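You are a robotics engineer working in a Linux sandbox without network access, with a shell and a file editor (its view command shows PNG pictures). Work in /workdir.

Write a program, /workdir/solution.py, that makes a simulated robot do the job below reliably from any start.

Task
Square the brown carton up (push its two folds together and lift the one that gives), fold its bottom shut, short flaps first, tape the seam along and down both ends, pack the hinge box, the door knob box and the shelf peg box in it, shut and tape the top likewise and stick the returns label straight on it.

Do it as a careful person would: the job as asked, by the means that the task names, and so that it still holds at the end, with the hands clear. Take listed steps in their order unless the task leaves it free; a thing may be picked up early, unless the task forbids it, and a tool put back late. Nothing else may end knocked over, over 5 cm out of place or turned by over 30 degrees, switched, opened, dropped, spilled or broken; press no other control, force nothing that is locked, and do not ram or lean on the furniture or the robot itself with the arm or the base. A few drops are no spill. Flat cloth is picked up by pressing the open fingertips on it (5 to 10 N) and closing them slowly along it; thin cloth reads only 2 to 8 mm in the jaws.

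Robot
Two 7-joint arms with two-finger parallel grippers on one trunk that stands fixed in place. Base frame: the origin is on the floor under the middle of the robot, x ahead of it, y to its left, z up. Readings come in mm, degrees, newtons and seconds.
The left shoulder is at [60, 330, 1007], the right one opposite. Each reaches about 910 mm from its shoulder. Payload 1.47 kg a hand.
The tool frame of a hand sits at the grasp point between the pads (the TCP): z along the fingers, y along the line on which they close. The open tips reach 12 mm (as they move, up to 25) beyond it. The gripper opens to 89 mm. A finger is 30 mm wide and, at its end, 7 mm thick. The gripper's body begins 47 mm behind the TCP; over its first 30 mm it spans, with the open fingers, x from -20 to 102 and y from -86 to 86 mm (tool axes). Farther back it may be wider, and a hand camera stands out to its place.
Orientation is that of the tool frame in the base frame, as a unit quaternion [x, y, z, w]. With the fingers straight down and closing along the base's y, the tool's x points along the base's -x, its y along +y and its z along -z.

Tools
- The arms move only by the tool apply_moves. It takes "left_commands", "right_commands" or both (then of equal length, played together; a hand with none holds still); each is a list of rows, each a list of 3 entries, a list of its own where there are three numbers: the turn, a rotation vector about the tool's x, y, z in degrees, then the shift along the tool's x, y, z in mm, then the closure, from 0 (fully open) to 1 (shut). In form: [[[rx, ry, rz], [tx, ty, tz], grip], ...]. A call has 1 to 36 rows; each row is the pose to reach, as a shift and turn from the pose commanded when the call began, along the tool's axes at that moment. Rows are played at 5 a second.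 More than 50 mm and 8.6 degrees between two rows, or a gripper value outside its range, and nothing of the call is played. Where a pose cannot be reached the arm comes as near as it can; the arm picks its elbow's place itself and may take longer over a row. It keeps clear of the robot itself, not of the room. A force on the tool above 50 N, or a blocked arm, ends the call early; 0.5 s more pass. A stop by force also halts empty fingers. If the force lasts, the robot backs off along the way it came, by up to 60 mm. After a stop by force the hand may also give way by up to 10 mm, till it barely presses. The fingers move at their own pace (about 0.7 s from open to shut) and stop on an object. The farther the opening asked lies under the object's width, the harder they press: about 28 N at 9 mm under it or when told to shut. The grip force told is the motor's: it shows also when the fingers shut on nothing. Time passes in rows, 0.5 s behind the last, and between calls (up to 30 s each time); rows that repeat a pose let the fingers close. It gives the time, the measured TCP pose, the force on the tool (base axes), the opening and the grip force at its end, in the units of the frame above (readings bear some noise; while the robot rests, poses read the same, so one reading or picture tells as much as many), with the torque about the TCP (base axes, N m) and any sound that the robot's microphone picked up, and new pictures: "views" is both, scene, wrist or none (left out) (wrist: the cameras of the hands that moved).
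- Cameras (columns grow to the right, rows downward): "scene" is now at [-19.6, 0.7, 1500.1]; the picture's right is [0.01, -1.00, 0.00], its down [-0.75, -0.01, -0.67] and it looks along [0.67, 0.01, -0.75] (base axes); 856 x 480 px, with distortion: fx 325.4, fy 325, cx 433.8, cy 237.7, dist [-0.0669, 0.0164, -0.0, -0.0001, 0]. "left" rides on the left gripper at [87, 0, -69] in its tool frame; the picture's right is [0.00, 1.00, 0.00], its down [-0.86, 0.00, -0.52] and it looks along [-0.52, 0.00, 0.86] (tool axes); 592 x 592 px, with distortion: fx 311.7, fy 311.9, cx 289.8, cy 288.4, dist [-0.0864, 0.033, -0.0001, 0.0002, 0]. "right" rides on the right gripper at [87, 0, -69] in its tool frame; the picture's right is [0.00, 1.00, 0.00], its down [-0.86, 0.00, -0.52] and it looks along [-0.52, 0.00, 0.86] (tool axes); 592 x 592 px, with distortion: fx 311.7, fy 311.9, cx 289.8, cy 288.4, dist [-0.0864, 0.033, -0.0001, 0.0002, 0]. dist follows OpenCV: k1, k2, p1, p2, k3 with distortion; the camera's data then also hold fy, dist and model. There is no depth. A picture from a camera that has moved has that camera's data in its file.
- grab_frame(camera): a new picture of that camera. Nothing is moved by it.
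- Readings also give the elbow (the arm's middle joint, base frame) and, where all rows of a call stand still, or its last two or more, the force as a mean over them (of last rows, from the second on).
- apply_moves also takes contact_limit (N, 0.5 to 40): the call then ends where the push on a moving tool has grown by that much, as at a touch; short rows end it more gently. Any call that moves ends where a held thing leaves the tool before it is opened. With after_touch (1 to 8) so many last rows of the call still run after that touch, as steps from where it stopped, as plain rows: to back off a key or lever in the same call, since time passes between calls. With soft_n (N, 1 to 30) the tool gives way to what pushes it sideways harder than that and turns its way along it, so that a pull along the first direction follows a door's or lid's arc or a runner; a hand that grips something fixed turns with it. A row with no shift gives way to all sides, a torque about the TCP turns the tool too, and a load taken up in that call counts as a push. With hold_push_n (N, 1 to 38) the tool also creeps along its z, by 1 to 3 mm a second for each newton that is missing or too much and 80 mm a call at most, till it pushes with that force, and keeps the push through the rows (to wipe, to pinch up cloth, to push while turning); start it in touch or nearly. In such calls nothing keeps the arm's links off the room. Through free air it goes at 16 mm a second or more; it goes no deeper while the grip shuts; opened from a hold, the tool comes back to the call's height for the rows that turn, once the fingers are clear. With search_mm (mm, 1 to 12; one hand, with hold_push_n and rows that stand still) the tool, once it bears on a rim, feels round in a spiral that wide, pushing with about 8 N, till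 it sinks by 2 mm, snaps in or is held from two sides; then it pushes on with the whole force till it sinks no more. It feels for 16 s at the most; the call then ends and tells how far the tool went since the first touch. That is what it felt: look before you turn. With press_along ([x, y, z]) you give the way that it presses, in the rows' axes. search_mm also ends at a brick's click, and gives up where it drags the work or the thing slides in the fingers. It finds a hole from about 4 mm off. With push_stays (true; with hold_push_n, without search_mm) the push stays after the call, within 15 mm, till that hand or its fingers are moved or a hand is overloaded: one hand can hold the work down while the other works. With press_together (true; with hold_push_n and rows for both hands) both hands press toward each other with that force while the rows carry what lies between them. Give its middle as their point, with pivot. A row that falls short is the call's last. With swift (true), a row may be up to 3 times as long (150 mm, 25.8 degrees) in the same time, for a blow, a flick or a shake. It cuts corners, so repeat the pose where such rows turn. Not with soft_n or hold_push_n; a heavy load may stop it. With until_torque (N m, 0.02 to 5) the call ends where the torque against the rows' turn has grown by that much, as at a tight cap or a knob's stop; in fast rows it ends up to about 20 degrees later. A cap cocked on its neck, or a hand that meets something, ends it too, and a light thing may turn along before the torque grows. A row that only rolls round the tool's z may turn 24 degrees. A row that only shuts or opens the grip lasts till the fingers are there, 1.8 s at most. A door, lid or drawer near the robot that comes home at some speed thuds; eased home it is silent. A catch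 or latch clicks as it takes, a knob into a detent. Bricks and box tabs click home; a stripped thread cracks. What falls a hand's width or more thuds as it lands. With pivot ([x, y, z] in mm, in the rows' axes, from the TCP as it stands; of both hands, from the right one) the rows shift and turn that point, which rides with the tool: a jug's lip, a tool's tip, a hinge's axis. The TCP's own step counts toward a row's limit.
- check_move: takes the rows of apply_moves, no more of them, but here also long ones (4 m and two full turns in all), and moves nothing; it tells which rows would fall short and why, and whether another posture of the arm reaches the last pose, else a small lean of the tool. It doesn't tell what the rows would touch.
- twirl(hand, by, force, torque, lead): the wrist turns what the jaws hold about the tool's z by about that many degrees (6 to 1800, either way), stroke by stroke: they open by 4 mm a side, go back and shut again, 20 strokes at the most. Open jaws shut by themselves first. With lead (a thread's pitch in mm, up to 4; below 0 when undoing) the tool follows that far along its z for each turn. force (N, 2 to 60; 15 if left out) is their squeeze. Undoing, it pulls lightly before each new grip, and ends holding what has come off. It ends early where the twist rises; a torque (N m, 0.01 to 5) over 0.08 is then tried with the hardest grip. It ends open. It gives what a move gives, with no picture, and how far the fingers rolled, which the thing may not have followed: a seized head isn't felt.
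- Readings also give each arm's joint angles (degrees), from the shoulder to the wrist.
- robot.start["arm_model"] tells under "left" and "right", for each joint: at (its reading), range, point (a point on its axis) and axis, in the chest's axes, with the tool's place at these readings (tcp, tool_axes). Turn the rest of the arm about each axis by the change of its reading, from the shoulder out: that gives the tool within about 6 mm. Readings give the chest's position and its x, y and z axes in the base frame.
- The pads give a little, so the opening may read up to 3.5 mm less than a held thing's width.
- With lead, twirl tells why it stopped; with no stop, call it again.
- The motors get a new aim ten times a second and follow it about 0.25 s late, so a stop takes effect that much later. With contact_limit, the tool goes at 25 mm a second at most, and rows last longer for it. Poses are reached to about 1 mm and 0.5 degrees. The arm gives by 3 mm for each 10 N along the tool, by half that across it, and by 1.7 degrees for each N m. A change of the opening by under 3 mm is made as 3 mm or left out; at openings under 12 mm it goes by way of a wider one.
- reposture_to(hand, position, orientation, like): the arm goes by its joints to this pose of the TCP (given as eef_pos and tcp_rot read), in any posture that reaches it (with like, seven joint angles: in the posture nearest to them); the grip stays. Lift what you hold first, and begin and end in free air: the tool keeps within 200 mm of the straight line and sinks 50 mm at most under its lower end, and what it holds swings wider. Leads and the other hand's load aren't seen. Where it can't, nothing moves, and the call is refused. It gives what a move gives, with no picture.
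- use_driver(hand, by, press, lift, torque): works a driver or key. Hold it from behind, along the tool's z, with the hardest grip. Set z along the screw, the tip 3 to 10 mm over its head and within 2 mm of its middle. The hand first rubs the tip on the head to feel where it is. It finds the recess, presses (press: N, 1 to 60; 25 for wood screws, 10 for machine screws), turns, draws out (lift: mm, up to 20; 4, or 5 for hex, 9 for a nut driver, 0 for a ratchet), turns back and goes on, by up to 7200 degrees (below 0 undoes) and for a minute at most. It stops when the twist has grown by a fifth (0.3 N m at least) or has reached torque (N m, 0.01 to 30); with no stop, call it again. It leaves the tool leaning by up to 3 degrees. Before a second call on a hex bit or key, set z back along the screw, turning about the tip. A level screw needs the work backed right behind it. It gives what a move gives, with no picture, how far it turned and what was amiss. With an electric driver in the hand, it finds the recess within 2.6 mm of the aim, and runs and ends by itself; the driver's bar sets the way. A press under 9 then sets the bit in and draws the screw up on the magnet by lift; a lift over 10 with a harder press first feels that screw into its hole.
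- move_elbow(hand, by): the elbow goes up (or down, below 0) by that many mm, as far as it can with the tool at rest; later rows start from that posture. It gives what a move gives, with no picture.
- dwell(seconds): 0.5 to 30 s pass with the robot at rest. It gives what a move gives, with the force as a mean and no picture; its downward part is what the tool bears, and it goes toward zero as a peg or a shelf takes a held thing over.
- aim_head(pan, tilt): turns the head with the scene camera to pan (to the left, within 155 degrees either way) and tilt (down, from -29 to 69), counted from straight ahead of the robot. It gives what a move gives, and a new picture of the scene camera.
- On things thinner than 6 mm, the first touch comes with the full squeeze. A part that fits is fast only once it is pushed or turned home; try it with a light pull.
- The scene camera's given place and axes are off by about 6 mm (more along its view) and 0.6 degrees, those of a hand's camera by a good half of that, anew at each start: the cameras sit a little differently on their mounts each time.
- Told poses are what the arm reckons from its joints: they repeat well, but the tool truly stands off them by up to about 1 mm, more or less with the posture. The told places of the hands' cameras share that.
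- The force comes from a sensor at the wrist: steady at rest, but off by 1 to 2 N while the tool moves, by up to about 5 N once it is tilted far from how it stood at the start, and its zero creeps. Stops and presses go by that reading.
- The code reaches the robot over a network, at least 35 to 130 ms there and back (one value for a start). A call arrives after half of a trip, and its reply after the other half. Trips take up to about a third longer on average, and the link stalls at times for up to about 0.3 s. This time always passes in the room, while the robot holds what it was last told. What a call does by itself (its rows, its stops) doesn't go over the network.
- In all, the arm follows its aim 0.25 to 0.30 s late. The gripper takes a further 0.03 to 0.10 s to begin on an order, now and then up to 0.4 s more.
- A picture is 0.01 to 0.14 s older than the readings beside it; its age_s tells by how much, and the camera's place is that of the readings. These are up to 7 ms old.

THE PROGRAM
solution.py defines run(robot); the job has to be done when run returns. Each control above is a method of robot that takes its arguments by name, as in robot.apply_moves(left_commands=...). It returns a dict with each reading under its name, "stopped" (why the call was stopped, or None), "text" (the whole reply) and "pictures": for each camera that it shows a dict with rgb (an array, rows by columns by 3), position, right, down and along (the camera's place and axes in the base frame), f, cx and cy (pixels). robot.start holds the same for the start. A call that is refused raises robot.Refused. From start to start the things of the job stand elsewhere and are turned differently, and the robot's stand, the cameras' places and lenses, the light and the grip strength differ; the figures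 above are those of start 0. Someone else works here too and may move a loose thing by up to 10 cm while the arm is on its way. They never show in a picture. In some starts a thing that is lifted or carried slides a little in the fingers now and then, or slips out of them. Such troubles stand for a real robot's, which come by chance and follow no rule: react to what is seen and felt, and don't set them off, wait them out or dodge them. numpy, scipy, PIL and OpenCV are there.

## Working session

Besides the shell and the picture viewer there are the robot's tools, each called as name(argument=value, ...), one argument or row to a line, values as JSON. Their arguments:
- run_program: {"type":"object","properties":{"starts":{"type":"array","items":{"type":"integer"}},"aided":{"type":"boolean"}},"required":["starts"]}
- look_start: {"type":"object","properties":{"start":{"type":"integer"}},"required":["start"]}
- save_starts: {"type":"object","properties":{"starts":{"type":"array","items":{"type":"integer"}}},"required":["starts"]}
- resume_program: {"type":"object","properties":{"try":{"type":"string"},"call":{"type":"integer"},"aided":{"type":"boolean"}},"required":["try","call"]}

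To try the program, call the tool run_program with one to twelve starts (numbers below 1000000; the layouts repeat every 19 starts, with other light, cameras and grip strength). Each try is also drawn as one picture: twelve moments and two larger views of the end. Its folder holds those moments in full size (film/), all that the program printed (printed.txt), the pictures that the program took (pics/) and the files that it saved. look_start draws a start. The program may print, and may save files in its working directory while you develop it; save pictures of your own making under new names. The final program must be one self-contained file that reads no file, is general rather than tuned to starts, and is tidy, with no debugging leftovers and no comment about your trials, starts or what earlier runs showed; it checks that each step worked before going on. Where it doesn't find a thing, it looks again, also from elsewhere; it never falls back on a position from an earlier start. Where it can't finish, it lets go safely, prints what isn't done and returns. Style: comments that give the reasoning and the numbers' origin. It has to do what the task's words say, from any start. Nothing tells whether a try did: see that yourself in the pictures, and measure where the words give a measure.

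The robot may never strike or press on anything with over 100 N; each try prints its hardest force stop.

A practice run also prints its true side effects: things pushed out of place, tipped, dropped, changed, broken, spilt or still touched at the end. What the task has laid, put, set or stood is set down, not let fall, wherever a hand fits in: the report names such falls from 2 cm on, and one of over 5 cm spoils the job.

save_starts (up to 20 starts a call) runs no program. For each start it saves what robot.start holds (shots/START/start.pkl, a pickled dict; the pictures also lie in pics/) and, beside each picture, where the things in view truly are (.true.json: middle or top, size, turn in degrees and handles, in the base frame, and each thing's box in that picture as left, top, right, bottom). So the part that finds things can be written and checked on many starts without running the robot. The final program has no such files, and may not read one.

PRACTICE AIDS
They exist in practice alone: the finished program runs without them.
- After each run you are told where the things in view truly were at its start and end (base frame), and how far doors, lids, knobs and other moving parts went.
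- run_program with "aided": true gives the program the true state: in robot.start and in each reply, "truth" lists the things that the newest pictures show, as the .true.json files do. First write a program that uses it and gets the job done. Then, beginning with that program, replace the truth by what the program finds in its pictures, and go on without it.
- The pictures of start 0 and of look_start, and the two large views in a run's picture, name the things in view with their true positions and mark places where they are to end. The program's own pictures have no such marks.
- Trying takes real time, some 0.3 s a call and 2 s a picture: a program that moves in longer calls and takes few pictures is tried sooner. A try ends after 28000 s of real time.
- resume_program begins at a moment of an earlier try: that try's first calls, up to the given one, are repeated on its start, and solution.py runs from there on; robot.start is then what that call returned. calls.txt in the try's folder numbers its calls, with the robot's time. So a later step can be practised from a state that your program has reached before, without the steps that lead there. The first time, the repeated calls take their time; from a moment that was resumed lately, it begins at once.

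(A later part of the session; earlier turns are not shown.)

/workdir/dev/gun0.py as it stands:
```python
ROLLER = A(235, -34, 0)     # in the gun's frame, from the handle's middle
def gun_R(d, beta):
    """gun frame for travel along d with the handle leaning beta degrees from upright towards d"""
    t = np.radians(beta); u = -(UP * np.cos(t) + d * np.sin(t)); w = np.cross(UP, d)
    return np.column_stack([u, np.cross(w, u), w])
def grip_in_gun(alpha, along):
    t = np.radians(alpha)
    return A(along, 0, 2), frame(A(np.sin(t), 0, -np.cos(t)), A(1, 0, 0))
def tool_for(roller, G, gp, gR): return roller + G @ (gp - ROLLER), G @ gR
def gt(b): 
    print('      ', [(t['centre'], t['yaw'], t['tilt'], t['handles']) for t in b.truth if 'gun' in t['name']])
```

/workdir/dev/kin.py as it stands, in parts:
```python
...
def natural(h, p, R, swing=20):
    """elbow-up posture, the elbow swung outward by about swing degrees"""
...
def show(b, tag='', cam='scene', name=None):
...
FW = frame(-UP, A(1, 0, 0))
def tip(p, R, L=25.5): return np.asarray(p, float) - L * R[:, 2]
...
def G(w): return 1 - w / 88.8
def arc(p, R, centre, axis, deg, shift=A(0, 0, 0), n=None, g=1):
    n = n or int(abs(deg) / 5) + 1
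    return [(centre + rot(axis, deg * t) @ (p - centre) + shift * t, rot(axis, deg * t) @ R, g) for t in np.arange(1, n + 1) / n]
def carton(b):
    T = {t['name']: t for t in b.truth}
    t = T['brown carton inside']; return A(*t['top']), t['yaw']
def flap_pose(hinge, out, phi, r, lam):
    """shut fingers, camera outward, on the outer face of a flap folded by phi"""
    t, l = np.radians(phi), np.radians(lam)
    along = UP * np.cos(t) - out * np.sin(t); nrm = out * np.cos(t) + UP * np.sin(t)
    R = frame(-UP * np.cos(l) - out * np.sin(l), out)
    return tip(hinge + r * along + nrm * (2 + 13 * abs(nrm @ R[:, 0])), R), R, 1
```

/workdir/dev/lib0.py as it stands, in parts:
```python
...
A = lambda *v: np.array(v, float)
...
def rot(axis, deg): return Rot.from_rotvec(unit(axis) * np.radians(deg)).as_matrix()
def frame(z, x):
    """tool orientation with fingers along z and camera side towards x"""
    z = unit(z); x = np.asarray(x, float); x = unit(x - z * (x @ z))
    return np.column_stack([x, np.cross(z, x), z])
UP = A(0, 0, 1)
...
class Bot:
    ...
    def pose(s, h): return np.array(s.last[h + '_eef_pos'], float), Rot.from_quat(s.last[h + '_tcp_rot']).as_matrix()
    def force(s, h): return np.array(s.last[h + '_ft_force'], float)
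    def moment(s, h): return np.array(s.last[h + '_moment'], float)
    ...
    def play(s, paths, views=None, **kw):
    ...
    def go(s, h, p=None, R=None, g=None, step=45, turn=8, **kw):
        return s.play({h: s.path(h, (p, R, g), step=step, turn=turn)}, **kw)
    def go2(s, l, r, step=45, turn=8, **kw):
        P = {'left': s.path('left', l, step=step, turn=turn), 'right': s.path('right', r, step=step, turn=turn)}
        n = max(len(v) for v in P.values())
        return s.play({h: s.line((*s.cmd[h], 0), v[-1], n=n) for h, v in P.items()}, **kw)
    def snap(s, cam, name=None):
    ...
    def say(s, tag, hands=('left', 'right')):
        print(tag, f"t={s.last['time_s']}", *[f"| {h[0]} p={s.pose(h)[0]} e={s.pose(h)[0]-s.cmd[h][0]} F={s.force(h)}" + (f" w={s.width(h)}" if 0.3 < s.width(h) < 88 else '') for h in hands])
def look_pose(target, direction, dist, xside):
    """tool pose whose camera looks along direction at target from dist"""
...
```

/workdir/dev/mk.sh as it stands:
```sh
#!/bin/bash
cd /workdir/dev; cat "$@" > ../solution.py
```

View /workdir/v/lay.png

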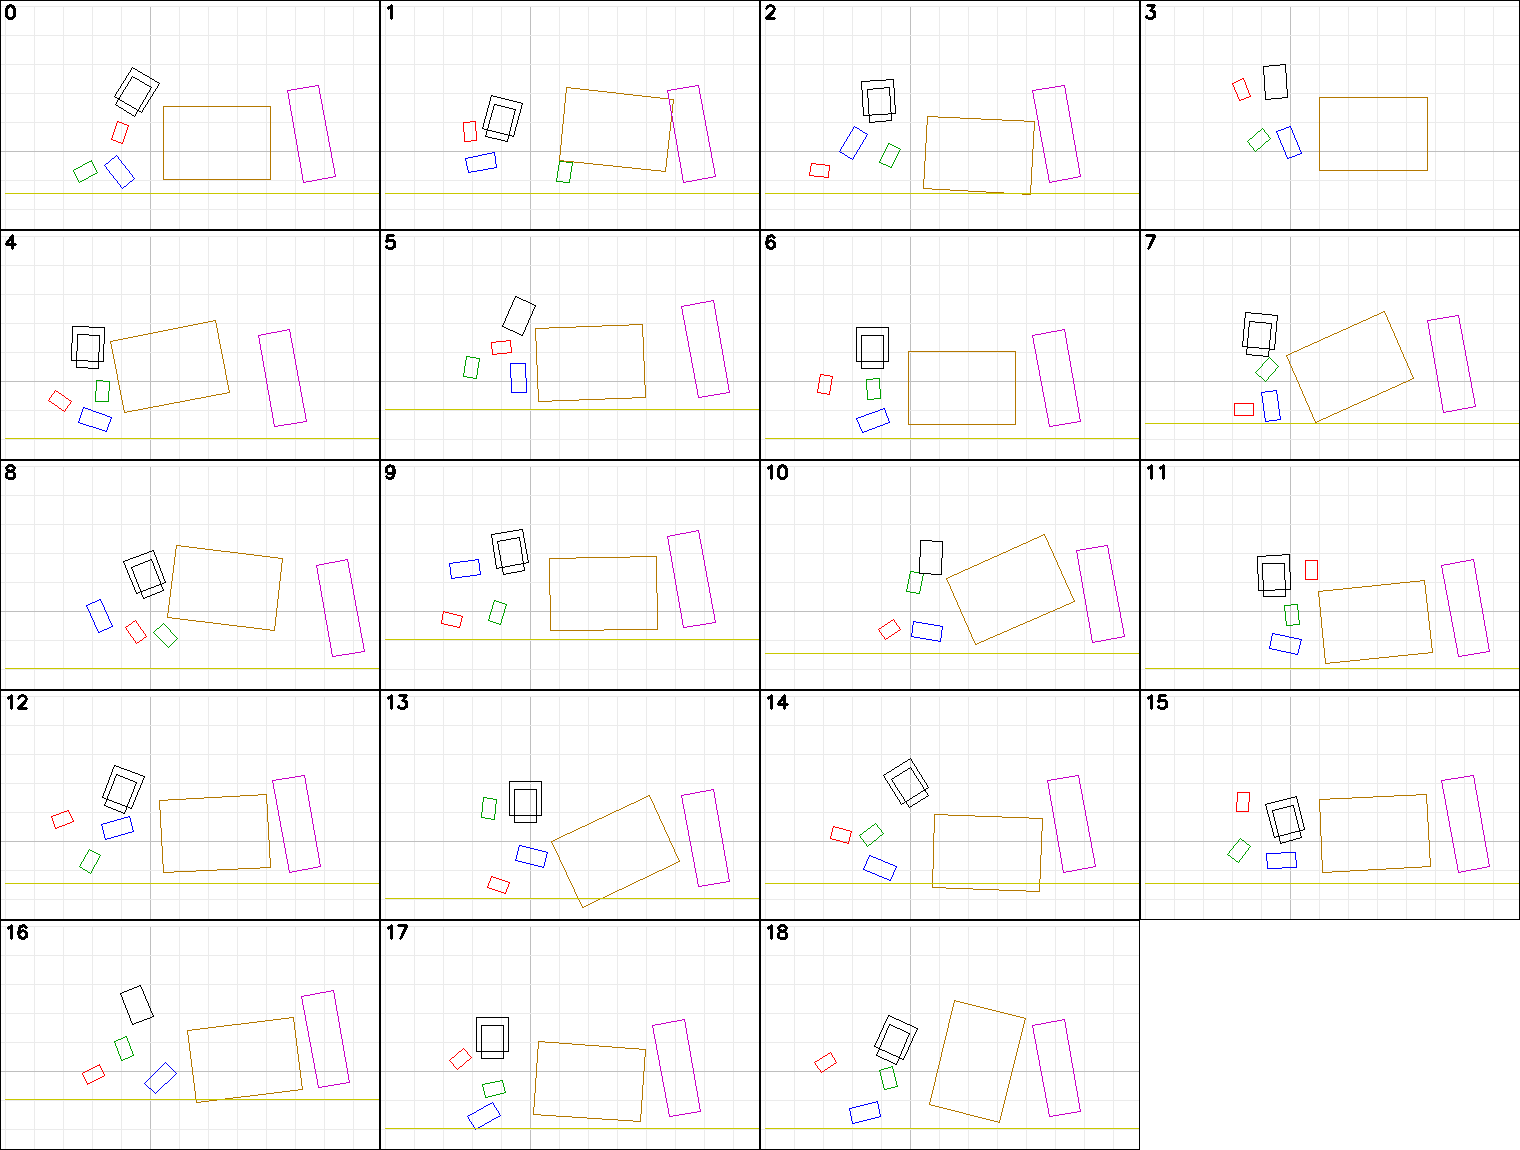

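View /workdir/start0/pics/000_scene.png

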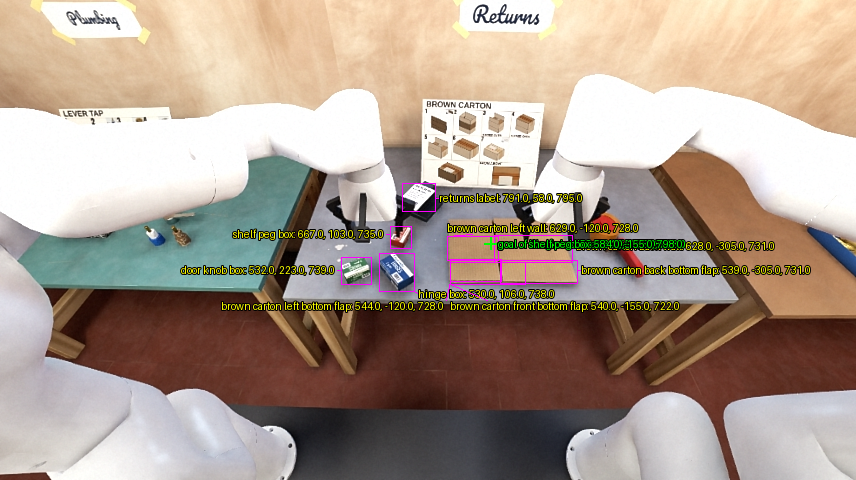

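```bash
cd /workdir/dev; cat > e13.py <<'EOF'
def hold_pose(hinge, out, e, phi, r, w, lam):
    """open fingers across the seam; the outer finger on the flap"""
    t = np.radians(phi)
    along = UP * np.cos(t) - out * np.sin(t); nrm = out * np.cos(t) + UP * np.sin(t)
    R = frame(-UP * np.cos(np.radians(lam)) + e * np.sin(np.radians(lam)), -e)
    return tip(hinge + r * along + 2 * nrm - out * (w / 2) + UP * 15 * np.sin(np.radians(lam)), R), R, G(w)
def run(robot):
    b = Bot(robot)
    c = A(588, -199, 0)
    R = frame(A(0, -.8, -1), A(0, -1, 0))
    b.go('right', A(500, -480, 1080), FW, 1); b.repost('left', A(665, -95, 1050), R); b.go('left', g=G(40)); print(b.q('left'))
    b.go('left', A(665, -135, 968), step=20); b.go('left', g=1); b.go('left'); b.say('pinch')
    goal = A(590, -130, 0)
    b.play({'left': arc(*b.cmd['left'], c, UP, 50, goal - c)}); show(b)
    b.go('left', g=G(34)); b.go('left', b.cmd['left'][0] + A(0, 0, 100)); show(b)
    c, yaw = carton(b); print(c, yaw); c[2] = 897
    e = rot(UP, yaw) @ A(1, 0, 0); e *= np.sign(e[0]); l = np.cross(UP, e)
    L = lambda a: hold_pose(c - 75 * e + 77 * l, l, e, a, 57, 34, 15)
    Rr = lambda a: flap_pose(c - 5 * e - 77 * l, -l, a, 52, 35)
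    print(natural('left', *L(0)[:2]))
    b.repost('left', L(-8)[0] + A(0, 0, 100), L(-8)[1])
    b.repost('right', Rr(-20)[0] + A(0, -40, 100), Rr(-20)[1]); print(b.q('left'), b.q('right'))
    b.go2(L(-8), Rr(-12), step=15); show(b)
    cur = (-8, -12)
    for nxt in ((0, 0), (15, 15), (40, 45), (45, 90), (70, 94), (90, 94), (97, 94)):
        s = np.linspace(cur, nxt, 7)[1:]; cur = nxt
        b.play({'left': [L(a) for a in s[:, 0]], 'right': [Rr(a) for a in s[:, 1]]}); b.say(f'{nxt}'); show(b)
    b.go('right', b.cmd['right'][0] - 60 * l + A(0, 0, 100)); b.go('left', b.cmd['left'][0] - A(0, 0, 4)); b.say('held'); show(b)
    b.repost('right', A(560, -480, 1050), FW)
    Gm = rot(UP, 10); H = A(573, -589, 749)
    gp, gR = grip_in_gun(47, 35)
    p, R = H + Gm @ gp, Gm @ gR
    b.go('right', p + A(0, 0, 150), R); print(b.q('right'))
    b.go('right', p + A(0, 0, 20), g=.4); b.go('right', p - A(0, 0, 6), step=2, contact_limit=2); b.say('at', ['right'])
    b.go('right', g=1); b.go('right'); b.say('grip', ['right'])
    gp = Gm.T @ (b.pose('right')[0] - H); print(gp)
    b.go('right', p + A(0, 0, 50), step=8); b.go('right', p + A(0, 0, 280), step=25)
    c[2] = 899
    p2, R2 = tool_for(c + 200 * e + UP * 70, gun_R(-e, 30), gp, gR)
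    b.go('right', p2, R2, step=20, turn=5); b.say('up'); print(b.q('right')); show(b); gt(b); b.snap('right'); b.snap('left')
EOF
./mk.sh lib0.py kin.py gun0.py e13.py
```

```text
(no output)
```

resume_program(
  try="027_start0",
  call=121,
  aided=true,
)

```text
start 0: the program ran to its end; ended at 233 s after 44 calls; force stops 0; side effects: returns back bottom is still touched; returns front bottom is still touched; returns gun is still touched; picture: runs/032_start0/film.png
truly, at the start (base frame, mm): brown carton middle [629.0, -155.0, 722.0], turned -90.0 degrees; hinge box middle [530.0, 106.0, 738.0], turned -142.0 degrees; brown carton inside top [584.0, -155.0, 798.0], turned -90.0 degrees; door knob box middle [532.0, 223.0, 739.0], turned 119.0 degrees; shelf peg box middle [667.0, 103.0, 735.0], turned 161.0 degrees; returns label middle [791.0, 58.0, 795.0], turned -121.0 degrees; brown carton back bottom flap middle [539.0, -305.0, 731.0], turned to 0.0 degrees (shut 90.0, open 0.0); brown carton front bottom flap middle [540.0, -155.0, 722.0], turned to 0.0 degrees (shut 90.0, open 0.0); brown carton left bottom flap middle [544.0, -120.0, 728.0], turned to 0.0 degrees (shut 90.0, open 0.0); brown carton back wall middle [628.0, -305.0, 731.0], turned to 178.0 degrees (shut 90.0, open 0.0); brown carton left wall middle [629.0, -120.0, 728.0], turned to 2.0 degrees (shut 90.0, open 0.0)
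truly, at the end (base frame, mm): brown carton middle [553.0, -188.0, 846.0], turned -35.0 degrees; hinge box middle [530.0, 106.0, 738.0], turned -142.0 degrees; brown carton inside top [596.0, -125.0, 891.0], turned -35.0 degrees; door knob box middle [532.0, 223.0, 739.0], turned 119.0 degrees; shelf peg box middle [667.0, 103.0, 735.0], turned 161.0 degrees; returns label middle [791.0, 58.0, 795.0], turned -121.0 degrees; brown carton left bottom flap middle [537.0, -86.0, 889.0], turned to 96.8 degrees (shut 90.0, open 0.0); red tape gun middle [720.0, -241.0, 1116.0], turned -40.0 degrees; brown carton left wall middle [507.0, -63.0, 846.0], turned to 87.4 degrees (shut 90.0, open 0.0); brown carton front bottom flap middle [574.0, -157.0, 900.0], turned to 86.4 degrees (shut 90.0, open 0.0); brown carton back bottom flap middle [624.0, -97.0, 900.0], turned to 86.2 degrees (shut 90.0, open 0.0); brown carton back wall middle [646.0, -66.0, 846.0], turned to 92.6 degrees (shut 90.0, open 0.0); brown carton right bottom flap middle [661.0, -168.0, 889.0], turned to 96.4 degrees (shut 90.0, open 0.0); brown carton left top flap middle [507.0, -62.0, 762.0], turned to -1.3 degrees (shut 90.0, open 0.0); brown carton front top flap middle [553.0, -187.0, 758.0], turned to 1.7 degrees (shut 90.0, open 0.0); brown carton back top flap middle [646.0, -66.0, 758.0], turned to -0.2 degrees (shut 90.0, open 0.0)
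truly, parts that move: brown carton back bottom flap turns from 90 (shut) to 0 (open) degrees: 0 at the start, -0.3 to 90.5 on the way, 86.2 at the end; brown carton front bottom flap turns from 90 (shut) to 0 (open) degrees: 0 at the start, 0 to 90.5 on the way, 86.4 at the end; brown carton left bottom flap turns from 90 (shut) to 0 (open) degrees: 0 at the start, 0 to 96.9 on the way, 96.8 at the end; brown carton back wall turns from 90 (shut) to 0 (open) degrees: 178 at the start, 92 to 178 on the way, 92.6 at the end; brown carton left wall turns from 90 (shut) to 0 (open) degrees: 2 at the start, 2 to 88 on the way, 87.4 at the end; brown carton right bottom flap turns from 90 (shut) to 0 (open) degrees: 96.5 at the start, 96.4 to 96.5 on the way, 96.4 at the end; brown carton right wall turns from 90 (shut) to 0 (open) degrees: 88 at the start, 87.4 to 88 on the way, 87.4 at the end; brown carton left top flap turns from 90 (shut) to 0 (open) degrees: -1.3 at the start, -1.3 to -1.3 on the way, -1.3 at the end
```

```bash
cd /workdir/dev; ./L 200; tail -3 $(ls -dt ../runs/* | head -1)/calls.txt | cut -c1-150; ./M 4 1.1 330,70,650,330
```

```text
runs/032_start0
[ 15.8  45.1  19.8  51.8  21.6  66.9 -67.5]
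pinch t=177.9 | l p=[ 664.8 -135.1  967.5] e=[-0.2 -0.1 -0.5] F=[-0.8  0.3  0.6] w=3.6 | r p=[ 500.7 -478.7 1080.2] e=[0.7 1.3 0.2] F=[0.3 0.3 0.1]
     [1] C [540, -188, 846] y-40 t90; th=87.4; b:L97 R96 F0 B-0; t:L-1 F1 B1
     [2] C [540, -187, 846] y-40 t90; th=87.4; b:L97 R96 F0 B-0; t:L-1 F1 B1
[ 589. -128.  891.] -40.0
(array([ 39.7,  17.7,  -5.5,  96.4,   3.9,  51.1, 172.6]), np.float64(0.0014159740781508987))
[ -17.3   35.4   75.1   79.9  -37.8   75.1 -164.9] [-25.  -23.3  19.7 131.8  44.6  56.7 103.6]
     [3] C [540, -187, 846] y-40 t90; th=87.4; b:L97 R96 F0 B-0; t:L-1 F1 B1
(0, 0) t=195.7 | l p=[566.3 -28.1 982.6] e=[-0.  -0.   0.1] F=[-0.6  0.4  0.1] w=33.9 | r p=[ 518.6 -204.4  970.2] e=[0.5 0.3 0.3] F=[ 0.  -0.2  0.3]
     [4] C [540, -187, 846] y-40 t90; th=87.4; b:L97 R96 F0 B-0; t:L-1 F1 B1
(15, 15) t=197.7 | l p=[558.  -37.3 981.9] e=[1.2 2.1 0.8] F=[0.6 4.3 1.7] w=34.8 | r p=[ 528.7 -194.8  971. ] e=[ 0.2 -2.5  0.2] F=[-1.  -4.5  0.4]
     [5] C [547, -188, 847] y-37 t90; th=87.4; b:L97 R96 F10 B10; t:L-1 F1 B1
(40, 45) t=199.7 | l p=[544.2 -54.3 973.3] e=[1.7 2.2 2.8] F=[2.  4.3 4.9] w=34.8 | r p=[ 548.8 -171.9  960.4] e=[ 0.8 -2.8  2.7] F=[-2.2 -4.   3.5]
     [6] C [553, -187, 846] y-35 t90; th=87.4; b:L97 R96 F36 B33; t:L-1 F1 B1
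(45, 90) t=201.7 | l p=[541.6 -58.2 970.7] e=[1.5 1.2 3.5] F=[1.3 4.2 5. ] w=34.8 | r p=[ 560.2 -155.4  932.3] e=[ 0.5 -0.3  5. ] F=[-3.7 -1.5  8.5]
     [7] C [553, -187, 846] y-35 t90; th=87.4; b:L97 R96 F82 B38; t:L-1 F1 B0
(70, 94) t=203.6 | l p=[531.8 -70.6 951.6] e=[ 0.7 -0.5  4.7] F=[3.1 0.  5.6] w=34.5 | r p=[ 560.6 -154.8  929.8] e=[ 0.5 -0.1  5.4] F=[-3.  -0.5  8. ]
     [8] C [553, -187, 846] y-35 t90; th=87.4; b:L97 R96 F87 B63; t:L-1 F1 B1
(90, 94) t=205.6 | l p=[528.6 -74.9 932.6] e=[ 0.2 -1.6  5.1] F=[ 1.7 -0.9  5.3] w=33.9 | r p=[ 561.  -154.4  929.6] e=[0.9 0.3 5.2] F=[-2.   0.2  7.4]
     [9] C [553, -186, 846] y-35 t90; th=87.4; b:L97 R96 F88 B83; t:L-1 F0 B1
(97, 94) t=207.6 | l p=[528.4 -75.2 925.8] e=[-0.1 -2.1  5.2] F=[0.6 0.4 7. ] w=33.9 | r p=[ 561.2 -154.   928.1] e=[1.1 0.7 3.7] F=[-0.4  0.5  4.4]
     [10] C [553, -186, 846] y-35 t90; th=87.4; b:L97 R96 F90 B90; t:L-1 F0 B1
held t=209.8 | l p=[527.9 -75.9 925.6] e=[-0.6 -2.8  9. ] F=[-0.9  1.9 11.5] w=34.5 | r p=[ 521.5 -200.5 1024.5] e=[-0.   0.2  0.1] F=[0.  0.4 0.1]
     [11] C [553, -187, 846] y-35 t90; th=87.4; b:L97 R96 F90 B90; t:L-1 F1 B0
[ -58.    18.3   31.4  119.7   71.1   20.5 -104.1]
STOP stopped in row 13 (right hand): the force on the tool changed by as much as was asked; the
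at t=219.6 | r p=[ 607.3 -582.9  748.3] e=[0. 0. 0.] F=[0.1 0.3 0.3] w=53.7
grip t=221.7 | r p=[ 607.8 -583.1  749.2] e=[ 0.5 -0.2  0.9] F=[ 1.2 -1.1  3. ] w=21.9
[35.3 -0.2  0.2]
up t=232.7 | l p=[527.6 -76.9 929.9] e=[-0.9 -3.8 13.3] F=[-1.4  2.3  6.1] w=34.5 | r p=[ 686.  -211.7 1158.7] e=[-2.  -0.4 -0.1] F=[-0.2 -0.1 -4.3] w=21.9
[-41.   -0.2  50.7 108.9  25.3  22.8 108.7]
     [12] C [553, -188, 846] y-35 t90; th=87.4; b:L97 R96 F86 B86; t:L-1 F2 B-0; gun [719, -240, 1116] y-40 t90
       [([719.0, -240.0, 1116.0], -40.0, 90, [[672.0, -201.0, 1188.0]])]
163 232.8 s grab_frame
164 233.0 s grab_frame
165 233.1 s grab_frame
```

```bash
cd /workdir/dev; cat > e14.py <<'EOF'
def run(robot):
    b = Bot(robot); b.grip['left'] = G(34)
    b.go('left', b.cmd['left'][0] - A(0, 0, 12)); b.say('hold'); show(b)
    c, yaw = carton(b); c[2] = 899; print(c, yaw)
    e = rot(UP, yaw) @ A(1, 0, 0); d = -e; l = np.cross(UP, e)
    gp, gR = A(35.3, -.2, .2), grip_in_gun(47, 35)[1]
    at = lambda s, z, beta: (*tool_for(c + e * s + UP * z, gun_R(d, beta), gp, gR), 1)
    b.go('right', *at(150, 20, 15), step=20, turn=4)
    b.go('right', *at(140, -55, 8), step=15); b.say('out'); print(b.q('right'))
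    def rep(tag, pic=None):
        b.say(tag); print('    M', b.moment('right').round(2).tolist(), b.q('right'), b.last['text'][-200:].replace('\n', ' ') if 'sound' in b.last['text'] else '')
        if pic: show(b, cam=pic)
    for s in (126, 121, 116):
        b.go('right', *at(s, -55, 8), step=4); b.say(f's {s}')
    b.go('right', *at(116, -3, 8), step=6); rep('z 0')
    b.play({'right': [at(113 + 3 * np.cos(t), -3 + 6 * np.sin(t), 8 + 5 * t) for t in np.linspace(0, np.pi / 2, 8)]}); rep('edge')
    b.go('right', *at(90, 3, 20), step=6); b.go('right', *at(50, 3, 25), step=6); rep('s 50', 'scene')
    b.go('left', b.cmd['left'][0] - 30 * e + 50 * l + A(0, 0, 110)); show(b); b.say('off')
    b.go('left', A(520, 130, 1080))
    p, R = look_pose(c - 100 * e - A(0, 0, 30), -l + .15 * e - .4 * UP, 280, UP)
    b.repost('left', p, R); b.snap('left')
    for s, be in ((0, 30), (-50, 40), (-100, 45)):
        b.go('right', *at(s, 4, be), step=6); rep(f's {s}', 'left')
    show(b)
EOF
./mk.sh lib0.py kin.py gun0.py e14.py
```

```text
(no output)
```

resume_program(
  try="032_start0",
  call=162,
  aided=true,
)

```text
start 0: the program ran to its end; ended at 252 s after 13 calls; force stops 0; side effects: returns gun is still touched; picture: runs/033_start0/film.png
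truly, at the start (base frame, mm): brown carton middle [629.0, -155.0, 722.0], turned -90.0 degrees; hinge box middle [530.0, 106.0, 738.0], turned -142.0 degrees; brown carton inside top [584.0, -155.0, 798.0], turned -90.0 degrees; door knob box middle [532.0, 223.0, 739.0], turned 119.0 degrees; shelf peg box middle [667.0, 103.0, 735.0], turned 161.0 degrees; returns label middle [791.0, 58.0, 795.0], turned -121.0 degrees; brown carton back bottom flap middle [539.0, -305.0, 731.0], turned to 0.0 degrees (shut 90.0, open 0.0); brown carton front bottom flap middle [540.0, -155.0, 722.0], turned to 0.0 degrees (shut 90.0, open 0.0); brown carton left bottom flap middle [544.0, -120.0, 728.0], turned to 0.0 degrees (shut 90.0, open 0.0); brown carton back wall middle [628.0, -305.0, 731.0], turned to 178.0 degrees (shut 90.0, open 0.0); brown carton left wall middle [629.0, -120.0, 728.0], turned to 2.0 degrees (shut 90.0, open 0.0)
truly, at the end (base frame, mm): brown carton middle [553.0, -188.0, 846.0], turned -34.0 degrees; hinge box middle [530.0, 106.0, 738.0], turned -142.0 degrees; brown carton inside top [596.0, -125.0, 891.0], turned -34.0 degrees; door knob box middle [532.0, 223.0, 739.0], turned 119.0 degrees; shelf peg box middle [667.0, 103.0, 735.0], turned 161.0 degrees; returns label middle [791.0, 58.0, 795.0], turned -121.0 degrees; red tape gun middle [628.0, -144.0, 1059.0], turned -33.0 degrees; brown carton left bottom flap middle [537.0, -86.0, 889.0], turned to 96.8 degrees (shut 90.0, open 0.0); brown carton back bottom flap middle [623.0, -97.0, 897.0], turned to 90.5 degrees (shut 90.0, open 0.0); brown carton left wall middle [507.0, -63.0, 846.0], turned to 87.4 degrees (shut 90.0, open 0.0); brown carton front bottom flap middle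 [574.0, -157.0, 897.0], turned to 90.5 degrees (shut 90.0, open 0.0); brown carton back wall middle [645.0, -65.0, 846.0], turned to 92.6 degrees (shut 90.0, open 0.0); brown carton right bottom flap middle [661.0, -167.0, 889.0], turned to 96.4 degrees (shut 90.0, open 0.0); brown carton left top flap middle [506.0, -63.0, 762.0], turned to -1.3 degrees (shut 90.0, open 0.0); brown carton back top flap middle [645.0, -65.0, 758.0], turned to -0.5 degrees (shut 90.0, open 0.0); brown carton right wall middle [691.0, -190.0, 846.0], turned to 87.4 degrees (shut 90.0, open 0.0)
truly, parts that move: brown carton back bottom flap turns from 90 (shut) to 0 (open) degrees: 0 at the start, -0.3 to 90.5 on the way, 90.5 at the end; brown carton front bottom flap turns from 90 (shut) to 0 (open) degrees: 0 at the start, 0 to 90.5 on the way, 90.5 at the end; brown carton left bottom flap turns from 90 (shut) to 0 (open) degrees: 0 at the start, 0 to 96.9 on the way, 96.8 at the end; brown carton back wall turns from 90 (shut) to 0 (open) degrees: 178 at the start, 92 to 178 on the way, 92.6 at the end; brown carton left wall turns from 90 (shut) to 0 (open) degrees: 2 at the start, 2 to 88 on the way, 87.4 at the end; brown carton right bottom flap turns from 90 (shut) to 0 (open) degrees: 96.5 at the start, 96.4 to 96.5 on the way, 96.4 at the end; brown carton right wall turns from 90 (shut) to 0 (open) degrees: 88 at the start, 87.4 to 88 on the way, 87.4 at the end; brown carton left top flap turns from 90 (shut) to 0 (open) degrees: -1.3 at the start, -1.3 to -1.3 on the way, -1.3 at the end
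```

```bash
cd /workdir/dev; ./L 200; tail -3 $(ls -dt ../runs/* | head -1)/calls.txt | cut -c1-150; ./M 3 0.8 "" "0*_left.png"
```

```text
runs/033_start0
hold t=233.5 | l p=[527.1 -77.7 925.3] e=[-0.9 -1.5  7.9] F=[-3.8  4.6 16.7] w=35.1 | r p=[ 685.8 -211.5 1160.2] e=[-0.2  0.   0.9] F=[ 0.1  0.2 -4.2] w=21.9
     [1] C [552, -188, 846] y-34 t90; th=87.4; b:L97 R96 F90 B90; t:L-1 F2 B-1; gun [720, -240, 1116] y-39 t90
[ 596. -125.  899.] -34.0
out t=237.3 | l p=[527.1 -77.7 925.3] e=[-0.9 -1.5  7.9] F=[-4.   4.8 16.9] w=35.1 | r p=[ 716.9 -206.4 1047.2] e=[0.2 0.2 0.7] F=[ 0.2  0.3 -4. ] w=21.9
[-36.   21.9  47.2  99.   22.4  34.1 109.8]
s 126 t=238.7 | l p=[527.1 -77.8 925.2] e=[-0.9 -1.6  7.8] F=[-3.9  4.9 16.9] w=35.1 | r p=[ 706.  -199.8 1047.6] e=[ 0.9 -1.   1.1] F=[ 1.5 -0.8 -3.6] w=21.9
s 121 t=239.7 | l p=[527.1 -77.8 925.2] e=[-0.9 -1.6  7.8] F=[-4.   4.8 16.9] w=35.1 | r p=[ 702.7 -197.8 1048.1] e=[ 1.8 -1.8  1.6] F=[ 2.7 -1.6 -4.4] w=21.9
s 116 t=240.8 | l p=[527.1 -77.8 925.2] e=[-0.9 -1.6  7.8] F=[-4.1  5.  17.1] w=35.1 | r p=[ 699.6 -197.  1048.9] e=[ 2.8 -3.8  2.4] F=[ 4.6 -2.7 -4.1] w=21.9
z 0 t=243.2 | l p=[527.1 -77.8 925.2] e=[-0.9 -1.6  7.8] F=[-4.1  4.9 17. ] w=35.1 | r p=[ 698.8 -196.5 1100.1] e=[ 2.  -3.3  1.6] F=[ 4.1 -2.6 -3.7] w=21.9
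    M [-0.56, -0.65, -0.09] [-38.8  15.   49.9  98.7  23.3  38.1 112.8] 
edge t=245.4 | l p=[527.1 -77.8 925.2] e=[-0.9 -1.6  7.8] F=[-3.6  4.3 16.2] w=35.1 | r p=[ 673.3 -177.6 1106.5] e=[ 2.  -1.6  3.2] F=[ 3.6 -1.7 -2. ] w=21.9
    M [-0.52, -0.51, -0.06] [-41.    5.4  52.9 108.2  31.1  30.3 106. ] 
s 50 t=250.1 | l p=[527.1 -77.9 925.2] e=[-0.9 -1.7  7.8] F=[-3.4  4.  16.4] w=34.8 | r p=[ 593.1 -121.1 1105.2] e=[0.3 2.  7.9] F=[0.3 0.8 6.2] w=21.9
    M [-0.33, -0.28, 0.0] [-36.2 -16.8  53.9 124.2  53.6  24.1  94. ] 
     [2] C [552, -189, 846] y-34 t90; th=87.4; b:L97 R96 F90 B90; t:L-1 F2 B-1; gun [628, -145, 1059] y-33 t90
STOP stopped in row 3 (left hand): the held thing left the tool; the commanded pose is now the 
173 250.1 s apply_moves
174 250.2 s grab_frame
175 252.0 s apply_movesls: cannot access '0*_left.png': No such file or directory
```

View /workdir/v/a.png

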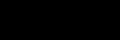

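```bash
cd /workdir/dev; cat > e15.py <<'EOF'
def run(robot):
    b = Bot(robot); b.grip['left'] = G(34)
    c, yaw = A(596, -125, 899), -34
    e = rot(UP, yaw) @ A(1, 0, 0); d = -e; l = np.cross(UP, e)
    gp, gR = A(35.3, -.2, .2), grip_in_gun(47, 35)[1]
    at = lambda s, z, beta: (*tool_for(c + e * s + UP * z, gun_R(d, beta), gp, gR), 1)
    b.cmd['right'] = at(50, 3, 25)[:2]
    def rep(tag, pic=None):
        b.say(tag); print('    M', b.moment('right').round(2).tolist(), b.q('right'), b.last['text'][-200:].replace('\n', ' ') if 'sound' in b.last['text'] else '')
        if pic: show(b, cam=pic)
    b.go('left', A(520, 130, 1080), g=1)
    p, R = look_pose(c - 100 * e - A(0, 0, 30), -l + .15 * e - .3 * UP, 260, UP)
    b.repost('left', p, R); b.snap('left')
    for s, be in ((0, 30), (-50, 40), (-100, 45)):
        b.go('right', *at(s, 4, be), step=6); rep(f's {s}', 'left')
    show(b)
EOF
./mk.sh lib0.py kin.py gun0.py e15.py
```

```text
(no output)
```

resume_program(
  try="033_start0",
  call=175,
  aided=true,
)

```text
start 0: the program ran to its end; ended at 268 s after 10 calls; force stops 0; side effects: returns gun is still touched; picture: runs/034_start0/film.png
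truly, at the start (base frame, mm): brown carton middle [629.0, -155.0, 722.0], turned -90.0 degrees; hinge box middle [530.0, 106.0, 738.0], turned -142.0 degrees; brown carton inside top [584.0, -155.0, 798.0], turned -90.0 degrees; door knob box middle [532.0, 223.0, 739.0], turned 119.0 degrees; shelf peg box middle [667.0, 103.0, 735.0], turned 161.0 degrees; returns label middle [791.0, 58.0, 795.0], turned -121.0 degrees; brown carton back bottom flap middle [539.0, -305.0, 731.0], turned to 0.0 degrees (shut 90.0, open 0.0); brown carton front bottom flap middle [540.0, -155.0, 722.0], turned to 0.0 degrees (shut 90.0, open 0.0); brown carton left bottom flap middle [544.0, -120.0, 728.0], turned to 0.0 degrees (shut 90.0, open 0.0); brown carton back wall middle [628.0, -305.0, 731.0], turned to 178.0 degrees (shut 90.0, open 0.0); brown carton left wall middle [629.0, -120.0, 728.0], turned to 2.0 degrees (shut 90.0, open 0.0)
truly, at the end (base frame, mm): brown carton middle [553.0, -188.0, 846.0], turned -34.0 degrees; hinge box middle [530.0, 106.0, 738.0], turned -142.0 degrees; brown carton inside top [596.0, -125.0, 891.0], turned -34.0 degrees; door knob box middle [532.0, 223.0, 739.0], turned 119.0 degrees; shelf peg box middle [667.0, 103.0, 735.0], turned 161.0 degrees; returns label middle [791.0, 58.0, 795.0], turned -121.0 degrees; red tape gun middle [463.0, -34.0, 1043.0], turned -34.0 degrees; brown carton back wall middle [645.0, -65.0, 846.0], turned to 92.6 degrees (shut 90.0, open 0.0); brown carton left wall middle [507.0, -63.0, 846.0], turned to 87.4 degrees (shut 90.0, open 0.0); brown carton left bottom flap middle [537.0, -86.0, 889.0], turned to 96.8 degrees (shut 90.0, open 0.0); brown carton back bottom flap middle [624.0,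 -96.0, 897.0], turned to 90.4 degrees (shut 90.0, open 0.0); brown carton back top flap middle [645.0, -65.0, 758.0], turned to -0.3 degrees (shut 90.0, open 0.0); brown carton left top flap middle [506.0, -62.0, 762.0], turned to -1.3 degrees (shut 90.0, open 0.0); brown carton front bottom flap middle [574.0, -156.0, 897.0], turned to 90.5 degrees (shut 90.0, open 0.0); label feeder middle [813.0, 45.0, 757.0], turned -121.0 degrees; brown carton right wall middle [691.0, -190.0, 846.0], turned to 87.4 degrees (shut 90.0, open 0.0)
truly, parts that move: brown carton back bottom flap turns from 90 (shut) to 0 (open) degrees: 0 at the start, 0 to 90.5 on the way, 90.4 at the end; brown carton front bottom flap turns from 90 (shut) to 0 (open) degrees: 0 at the start, 0 to 90.5 on the way, 90.5 at the end; brown carton left bottom flap turns from 90 (shut) to 0 (open) degrees: 0 at the start, 0 to 96.8 on the way, 96.8 at the end; brown carton back wall turns from 90 (shut) to 0 (open) degrees: 178 at the start, 92.6 to 178 on the way, 92.6 at the end; brown carton left wall turns from 90 (shut) to 0 (open) degrees: 2 at the start, 2 to 87.4 on the way, 87.4 at the end; brown carton right bottom flap turns from 90 (shut) to 0 (open) degrees: 96.4 at the start, 96.4 to 96.4 on the way, 96.4 at the end; brown carton left top flap turns from 90 (shut) to 0 (open) degrees: -1.3 at the start, -1.3 to -1.3 on the way, -1.3 at the end; brown carton front top flap turns from 90 (shut) to 0 (open) degrees: 1.3 at the start, 1.3 to 2.4 on the way, 1.8 at the end
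```

```bash
cd /workdir/dev; ./L 200; tail -3 $(ls -dt ../runs/* | head -1)/calls.txt | cut -c1-150; ./M 2 1 "" "0*_left.png"
```

```text
runs/034_start0
s 0 t=261.2 | l p=[582.2  76.1 876.8] e=[0.2 0.4 0.3] F=[-0.4  0.7  1.1] | r p=[ 538.2  -83.7 1099.1] e=[0.8 2.  6.3] F=[ 0.3 -0.1 -0.1] w=21.9
    M [-0.12, -0.04, -0.01] [-28.1 -27.9  53.6 132.8  60.   19.6  94.4] 
     [2] C [553, -188, 846] y-34 t90; th=87.4; b:L97 F90 B90; t:L-1 B-0; gun [576, -110, 1057] y-34 t90
s -50 t=264.7 | l p=[582.2  76.1 876.8] e=[0.2 0.4 0.3] F=[-0.4  0.4  1.1] | r p=[ 470.4  -38.8 1082. ] e=[0.9 1.1 4.3] F=[0.8 0.5 1.4] w=21.9
    M [-0.23, -0.28, 0.02] [-20.6 -39.7  61.4 142.2  64.6   9.   98.4] 
     [3] C [553, -188, 846] y-34 t90; th=87.4; b:L97 F90 B90; t:L-1 B-0; gun [514, -69, 1049] y-33 t90
s -100 t=267.7 | l p=[582.1  76.1 876.8] e=[0.1 0.4 0.3] F=[-0.3  0.3  1.1] | r p=[ 417.3   -2.  1070.9] e=[1.6 1.6 2.8] F=[-0.3  0.2  2.6] w=21.9
    M [-0.35, -0.25, -0.06] [-18.5 -53.5  68.9 145.7  63.7  10.8 109.9] 
     [4] C [553, -188, 846] y-34 t90; th=87.4; b:L97 F90 B90; t:L-1 B-0; gun [463, -34, 1043] y-34 t90
     [5] C [553, -188, 846] y-34 t90; th=87.4; b:L97 F90 B90; t:L-1 B-0; gun [463, -34, 1043] y-34 t90
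183 267.7 s apply_moves
184 267.8 s grab_frame
185 267.9 s grab_frame
```

View /workdir/v/a.png

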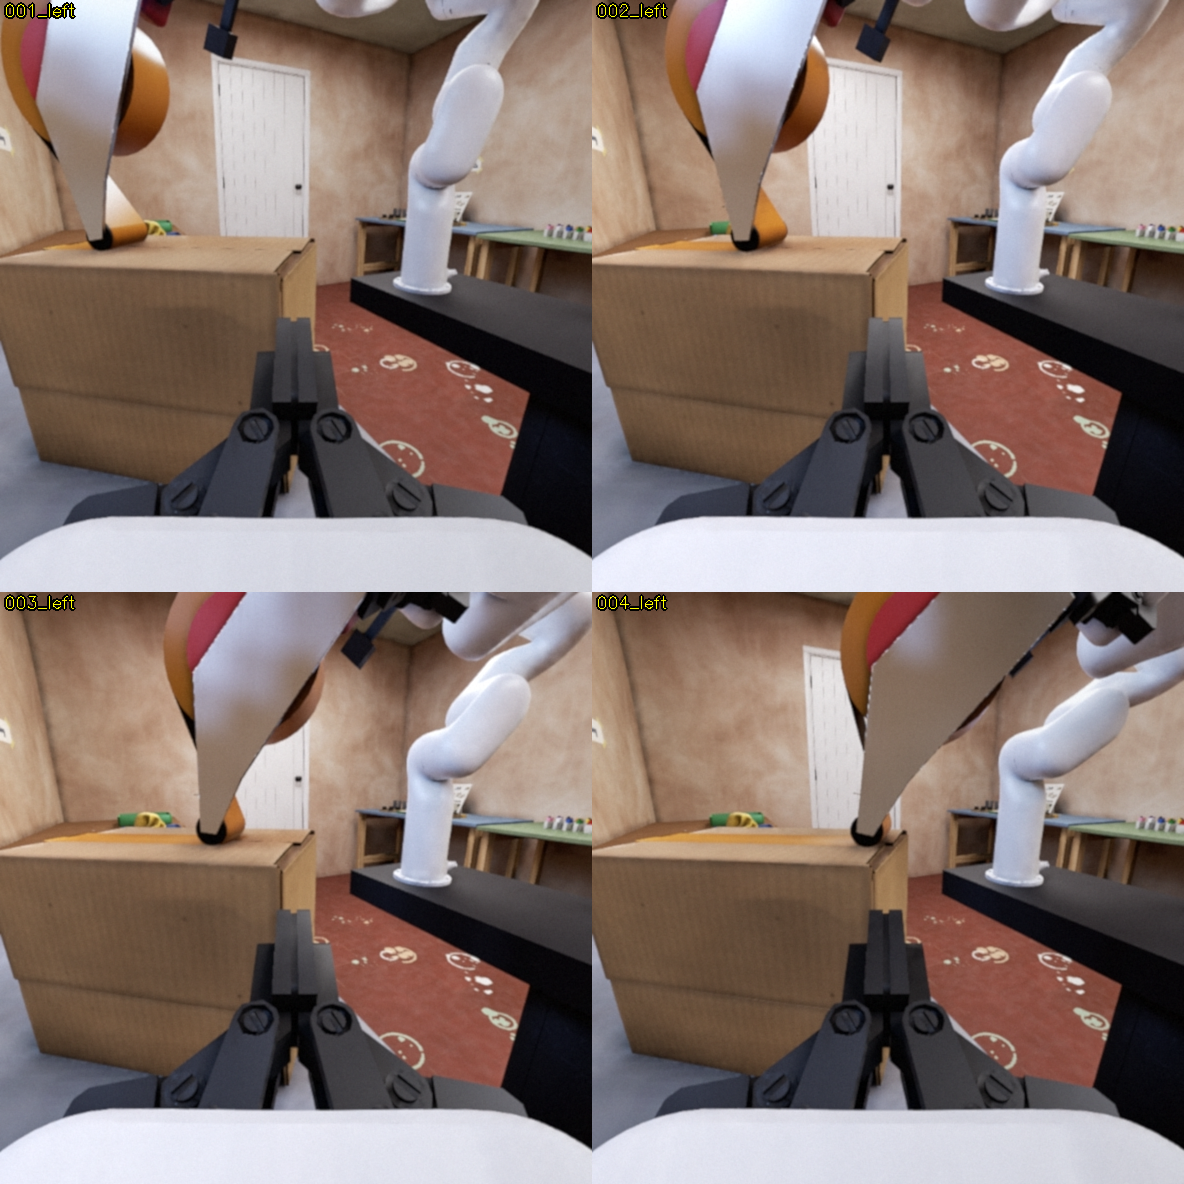

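```bash
cd /workdir/dev; cat > e16.py <<'EOF'
def run(robot):
    b = Bot(robot); b.grip['left'] = 1
    c, yaw = A(596, -125, 899), -34
    e = rot(UP, yaw) @ A(1, 0, 0); d = -e; l = np.cross(UP, e)
    gp, gR = A(35.3, -.2, .2), grip_in_gun(47, 35)[1]
    at = lambda s, z, beta: (*tool_for(c + e * s + UP * z, gun_R(d, beta), gp, gR), 1)
    b.cmd['right'] = at(-100, 4, 45)[:2]
    def rep(tag, pic=None):
        print(tag, 'F', b.force('right') @ np.column_stack([e, l, UP]), 'err', (b.pose('right')[0] - b.cmd['right'][0]) @ np.column_stack([e, l, UP]), 'M', b.moment('right').round(2).tolist(), 'q4', b.q('right')[3], b.last['text'][-200:].replace('\n', ' ') if 'sound' in b.last['text'] else '')
        if pic: b.snap(pic)
    R = frame(-l - UP * .9, UP)
    p = tip(c + l * 45 - 20 * e + UP * 11, R)
    b.go('left', b.cmd['left'][0] + UP * 90); b.go('left', p + 20 * l + A(0, 0, 40), R, 1); b.go('left', p - A(0, 0, 12), step=8); b.say('hold'); print(b.q('left'), b.q('right'))
    b.go('right', *at(-114, 5, 48), step=6); rep('end')
    b.play({'right': [at(-114 - 15 * np.sin(t), -2 + 7 * np.cos(t), 48 + 3 * t) for t in np.linspace(0, np.pi / 2, 8)]}); rep('edge', 'left')
    b.go('right', *at(-129, -12, 52), step=5); rep('z -12')
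    for s in (-126, -123, -120): b.go('right', *at(s, -14, 52), step=5); rep(f's {s}')
    for z in (-30, -50):
        b.go('right', *at(-120, z, 52), step=5); rep(f'z {z}', 'scene')
    b.go('right', *at(-133, -55, 52), step=5); rep('off')
    b.go('right', *at(-135, -80, 52), step=5); rep('down', 'scene')
    for be in (46, 40, 34, 28, 22, 16):
        b.go('right', *at(-137, -80, be), turn=2); rep(f'beta {be}', be == 16 and 'scene')
    for z in (-85, -90, -100, -110):
        b.go('right', *at(-138, z, 16), step=4); rep(f'pull {z}')
    b.snap('scene')
    b.go('right', *at(-170, -110, 16), step=6); rep('pull', 'scene')
EOF
./mk.sh lib0.py kin.py gun0.py e16.py
```

```text
(no output)
```

resume_program(
  try="034_start0",
  call=183,
  aided=true,
)

```text
start 0: the program ran to its end; ended at 303 s after 31 calls; force stops 0; side effects: returns back bottom is still touched; returns gun is still touched; picture: runs/035_start0/film.png
truly, at the start (base frame, mm): brown carton middle [629.0, -155.0, 722.0], turned -90.0 degrees; hinge box middle [530.0, 106.0, 738.0], turned -142.0 degrees; brown carton inside top [584.0, -155.0, 798.0], turned -90.0 degrees; door knob box middle [532.0, 223.0, 739.0], turned 119.0 degrees; shelf peg box middle [667.0, 103.0, 735.0], turned 161.0 degrees; returns label middle [791.0, 58.0, 795.0], turned -121.0 degrees; brown carton back bottom flap middle [539.0, -305.0, 731.0], turned to 0.0 degrees (shut 90.0, open 0.0); brown carton front bottom flap middle [540.0, -155.0, 722.0], turned to 0.0 degrees (shut 90.0, open 0.0); brown carton left bottom flap middle [544.0, -120.0, 728.0], turned to 0.0 degrees (shut 90.0, open 0.0); brown carton back wall middle [628.0, -305.0, 731.0], turned to 178.0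 degrees (shut 90.0, open 0.0); brown carton left wall middle [629.0, -120.0, 728.0], turned to 2.0 degrees (shut 90.0, open 0.0)
truly, at the end (base frame, mm): brown carton middle [606.0, -207.0, 846.0], turned -18.0 degrees; hinge box middle [530.0, 106.0, 738.0], turned -142.0 degrees; brown carton inside top [630.0, -134.0, 891.0], turned -18.0 degrees; door knob box middle [532.0, 223.0, 739.0], turned 119.0 degrees; shelf peg box middle [667.0, 103.0, 735.0], turned 161.0 degrees; returns label middle [791.0, 58.0, 795.0], turned -121.0 degrees; brown carton back bottom flap middle [648.0, -99.0, 897.0], turned to 90.5 degrees (shut 90.0, open 0.0); red tape gun middle [454.0, -50.0, 953.0], turned -96.0 degrees; brown carton left bottom flap middle [562.0, -113.0, 889.0], turned to 96.7 degrees (shut 90.0, open 0.0); brown carton back wall middle [660.0, -63.0, 846.0], turned to 92.5 degrees (shut 90.0, open 0.0); brown carton front bottom flap middle [618.0, -171.0, 897.0], turned to 90.4 degrees (shut 90.0, open 0.0); brown carton left wall middle [527.0, -100.0, 846.0], turned to 87.5 degrees (shut 90.0, open 0.0); brown carton right bottom flap middle [704.0, -157.0, 889.0], turned to 96.3 degrees (shut 90.0, open 0.0); brown carton right wall middle [739.0, -170.0, 846.0], turned to 87.5 degrees (shut 90.0, open 0.0); brown carton left top flap middle [526.0, -100.0, 762.0], turned to -1.3 degrees (shut 90.0, open 0.0); label feeder middle [813.0, 45.0, 757.0], turned -121.0 degrees
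truly, parts that move: brown carton back bottom flap turns from 90 (shut) to 0 (open) degrees: 0 at the start, 0 to 90.5 on the way, 90.5 at the end; brown carton front bottom flap turns from 90 (shut) to 0 (open) degrees: 0 at the start, 0 to 90.5 on the way, 90.4 at the end; brown carton left bottom flap turns from 90 (shut) to 0 (open) degrees: 0 at the start, 0 to 96.8 on the way, 96.7 at the end; brown carton back wall turns from 90 (shut) to 0 (open) degrees: 178 at the start, 92.5 to 178 on the way, 92.5 at the end; brown carton left wall turns from 90 (shut) to 0 (open) degrees: 2 at the start, 2 to 87.5 on the way, 87.5 at the end; brown carton right bottom flap turns from 90 (shut) to 0 (open) degrees: 96.4 at the start, 96.3 to 96.4 on the way, 96.3 at the end; brown carton left top flap turns from 90 (shut) to 0 (open) degrees: -1.3 at the start, -1.3 to -1.3 on the way, -1.3 at the end; brown carton back top flap turns from 90 (shut) to 0 (open) degrees: -0.5 at the start, -2.1 to -0 on the way, -0.6 at the end
```

```bash
cd /workdir/dev; ./L 260; tail -3 $(ls -dt ../runs/* | head -1)/calls.txt | cut -c1-150; ./M 3 1.3 330,100,650,400
```

```text
runs/035_start0
hold t=274.5 | l p=[616.6 -58.6 925.6] e=[ 1.4  2.2 10.5] F=[-3.8  5.8 13.5] | r p=[ 417.2   -2.7 1070.5] e=[1.5 0.9 2.4] F=[-0.5 -0.3  2.9] w=21.9
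[  11.7   58.6   19.1   47.6   30.9   86.3 -106.2] [-18.6 -53.8  68.9 145.7  63.5  11.1 110.1]
end F [-0.5 -0.2  1.5] err [0.5 1.5 1.9] M [-0.34, -0.14, -0.08] q4 146.6 
edge F [-0.2  0.2 -3.9] err [1.4 1.9 0.1] M [0.15, 0.32, -0.04] q4 147.9 
z -12 F [-1.6  0.  -1.4] err [0.1 2.2 0.8] M [0.04, 0.2, 0.0] q4 148.2 
s -126 F [-4.7  0.4  2.5] err [-1.3  2.6  2.9] M [-0.12, 0.22, -0.11] q4 148.2 
s -123 F [-6.5  0.8  2.8] err [-2.9  3.1  3.2] M [0.0, 0.3, -0.11] q4 148.2 
s -120 F [-4.4  0.6 -2.9] err [-1.1  1.9 -0.5] M [0.41, 0.71, -0.13] q4 148.3 
z -30 F [-5.2  0.6 -2.1] err [-0.6  2.2  0. ] M [0.42, 0.73, -0.12] q4 148.8 
z -50 F [-5.4  0.3 -2.2] err [-0.6  2.6  0.7] M [0.42, 0.79, -0.18] q4 149.1 
off F [ 0.1  0.3 -3.7] err [ 2.5  2.1 -0.1] M [0.17, 0.34, -0.02] q4 149.3 
down F [-0.2  0.3 -3.8] err [2.5 1.9 0.2] M [0.15, 0.33, -0.04] q4 149.2 
beta 46 F [-0.3  0.3 -4.1] err [2.8 2.1 0.6] M [0.15, 0.29, -0.05] q4 149.2 
beta 40 F [-0.1  0.7 -3.8] err [3.4 1.8 1.2] M [0.12, 0.3, -0.06] q4 148.7 
beta 34 F [-4.   0.3 -2.3] err [0.6 3.3 2.5] M [0.21, 0.5, -0.13] q4 147.4 
beta 28 F [-10.1   0.5   2.3] err [-4.4  4.2  5.7] M [0.37, 0.67, -0.09] q4 145.7 
beta 22 F [-13.4   0.1   7.8] err [-6.1  5.3  9.7] M [0.51, 0.78, 0.03] q4 143.4 
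beta 16 F [-9.7 -2.1  5.4] err [-2.5  2.8  7.4] M [0.13, 0.8, -0.11] q4 141.1 
pull -85 F [-10.9  -2.1   9.6] err [-3.   3.8 11.4] M [0.17, 0.5, -0.04] q4 141.3 
pull -90 F [-14.  -2.  14.] err [-5.2  5.5 14.1] M [0.2, 0.45, -0.03] q4 141.4 
pull -100 F [-4.2 -0.4  0.7] err [1.2 2.2 5.1] M [-0.02, 0.29, -0.2] q4 142.4 
pull -110 F [-7.3  0.4  5.4] err [-0.6  3.4  8. ] M [-0.19, 0.21, -0.26] q4 142.6 
pull F [ 0.1  0.2 -4. ] err [2.6 1.3 2.8] M [0.18, 0.11, 0.0] q4 144.5 
212 301.2 s grab_frame
213 303.0 s apply_moves
214 303.2 s grab_frame
```

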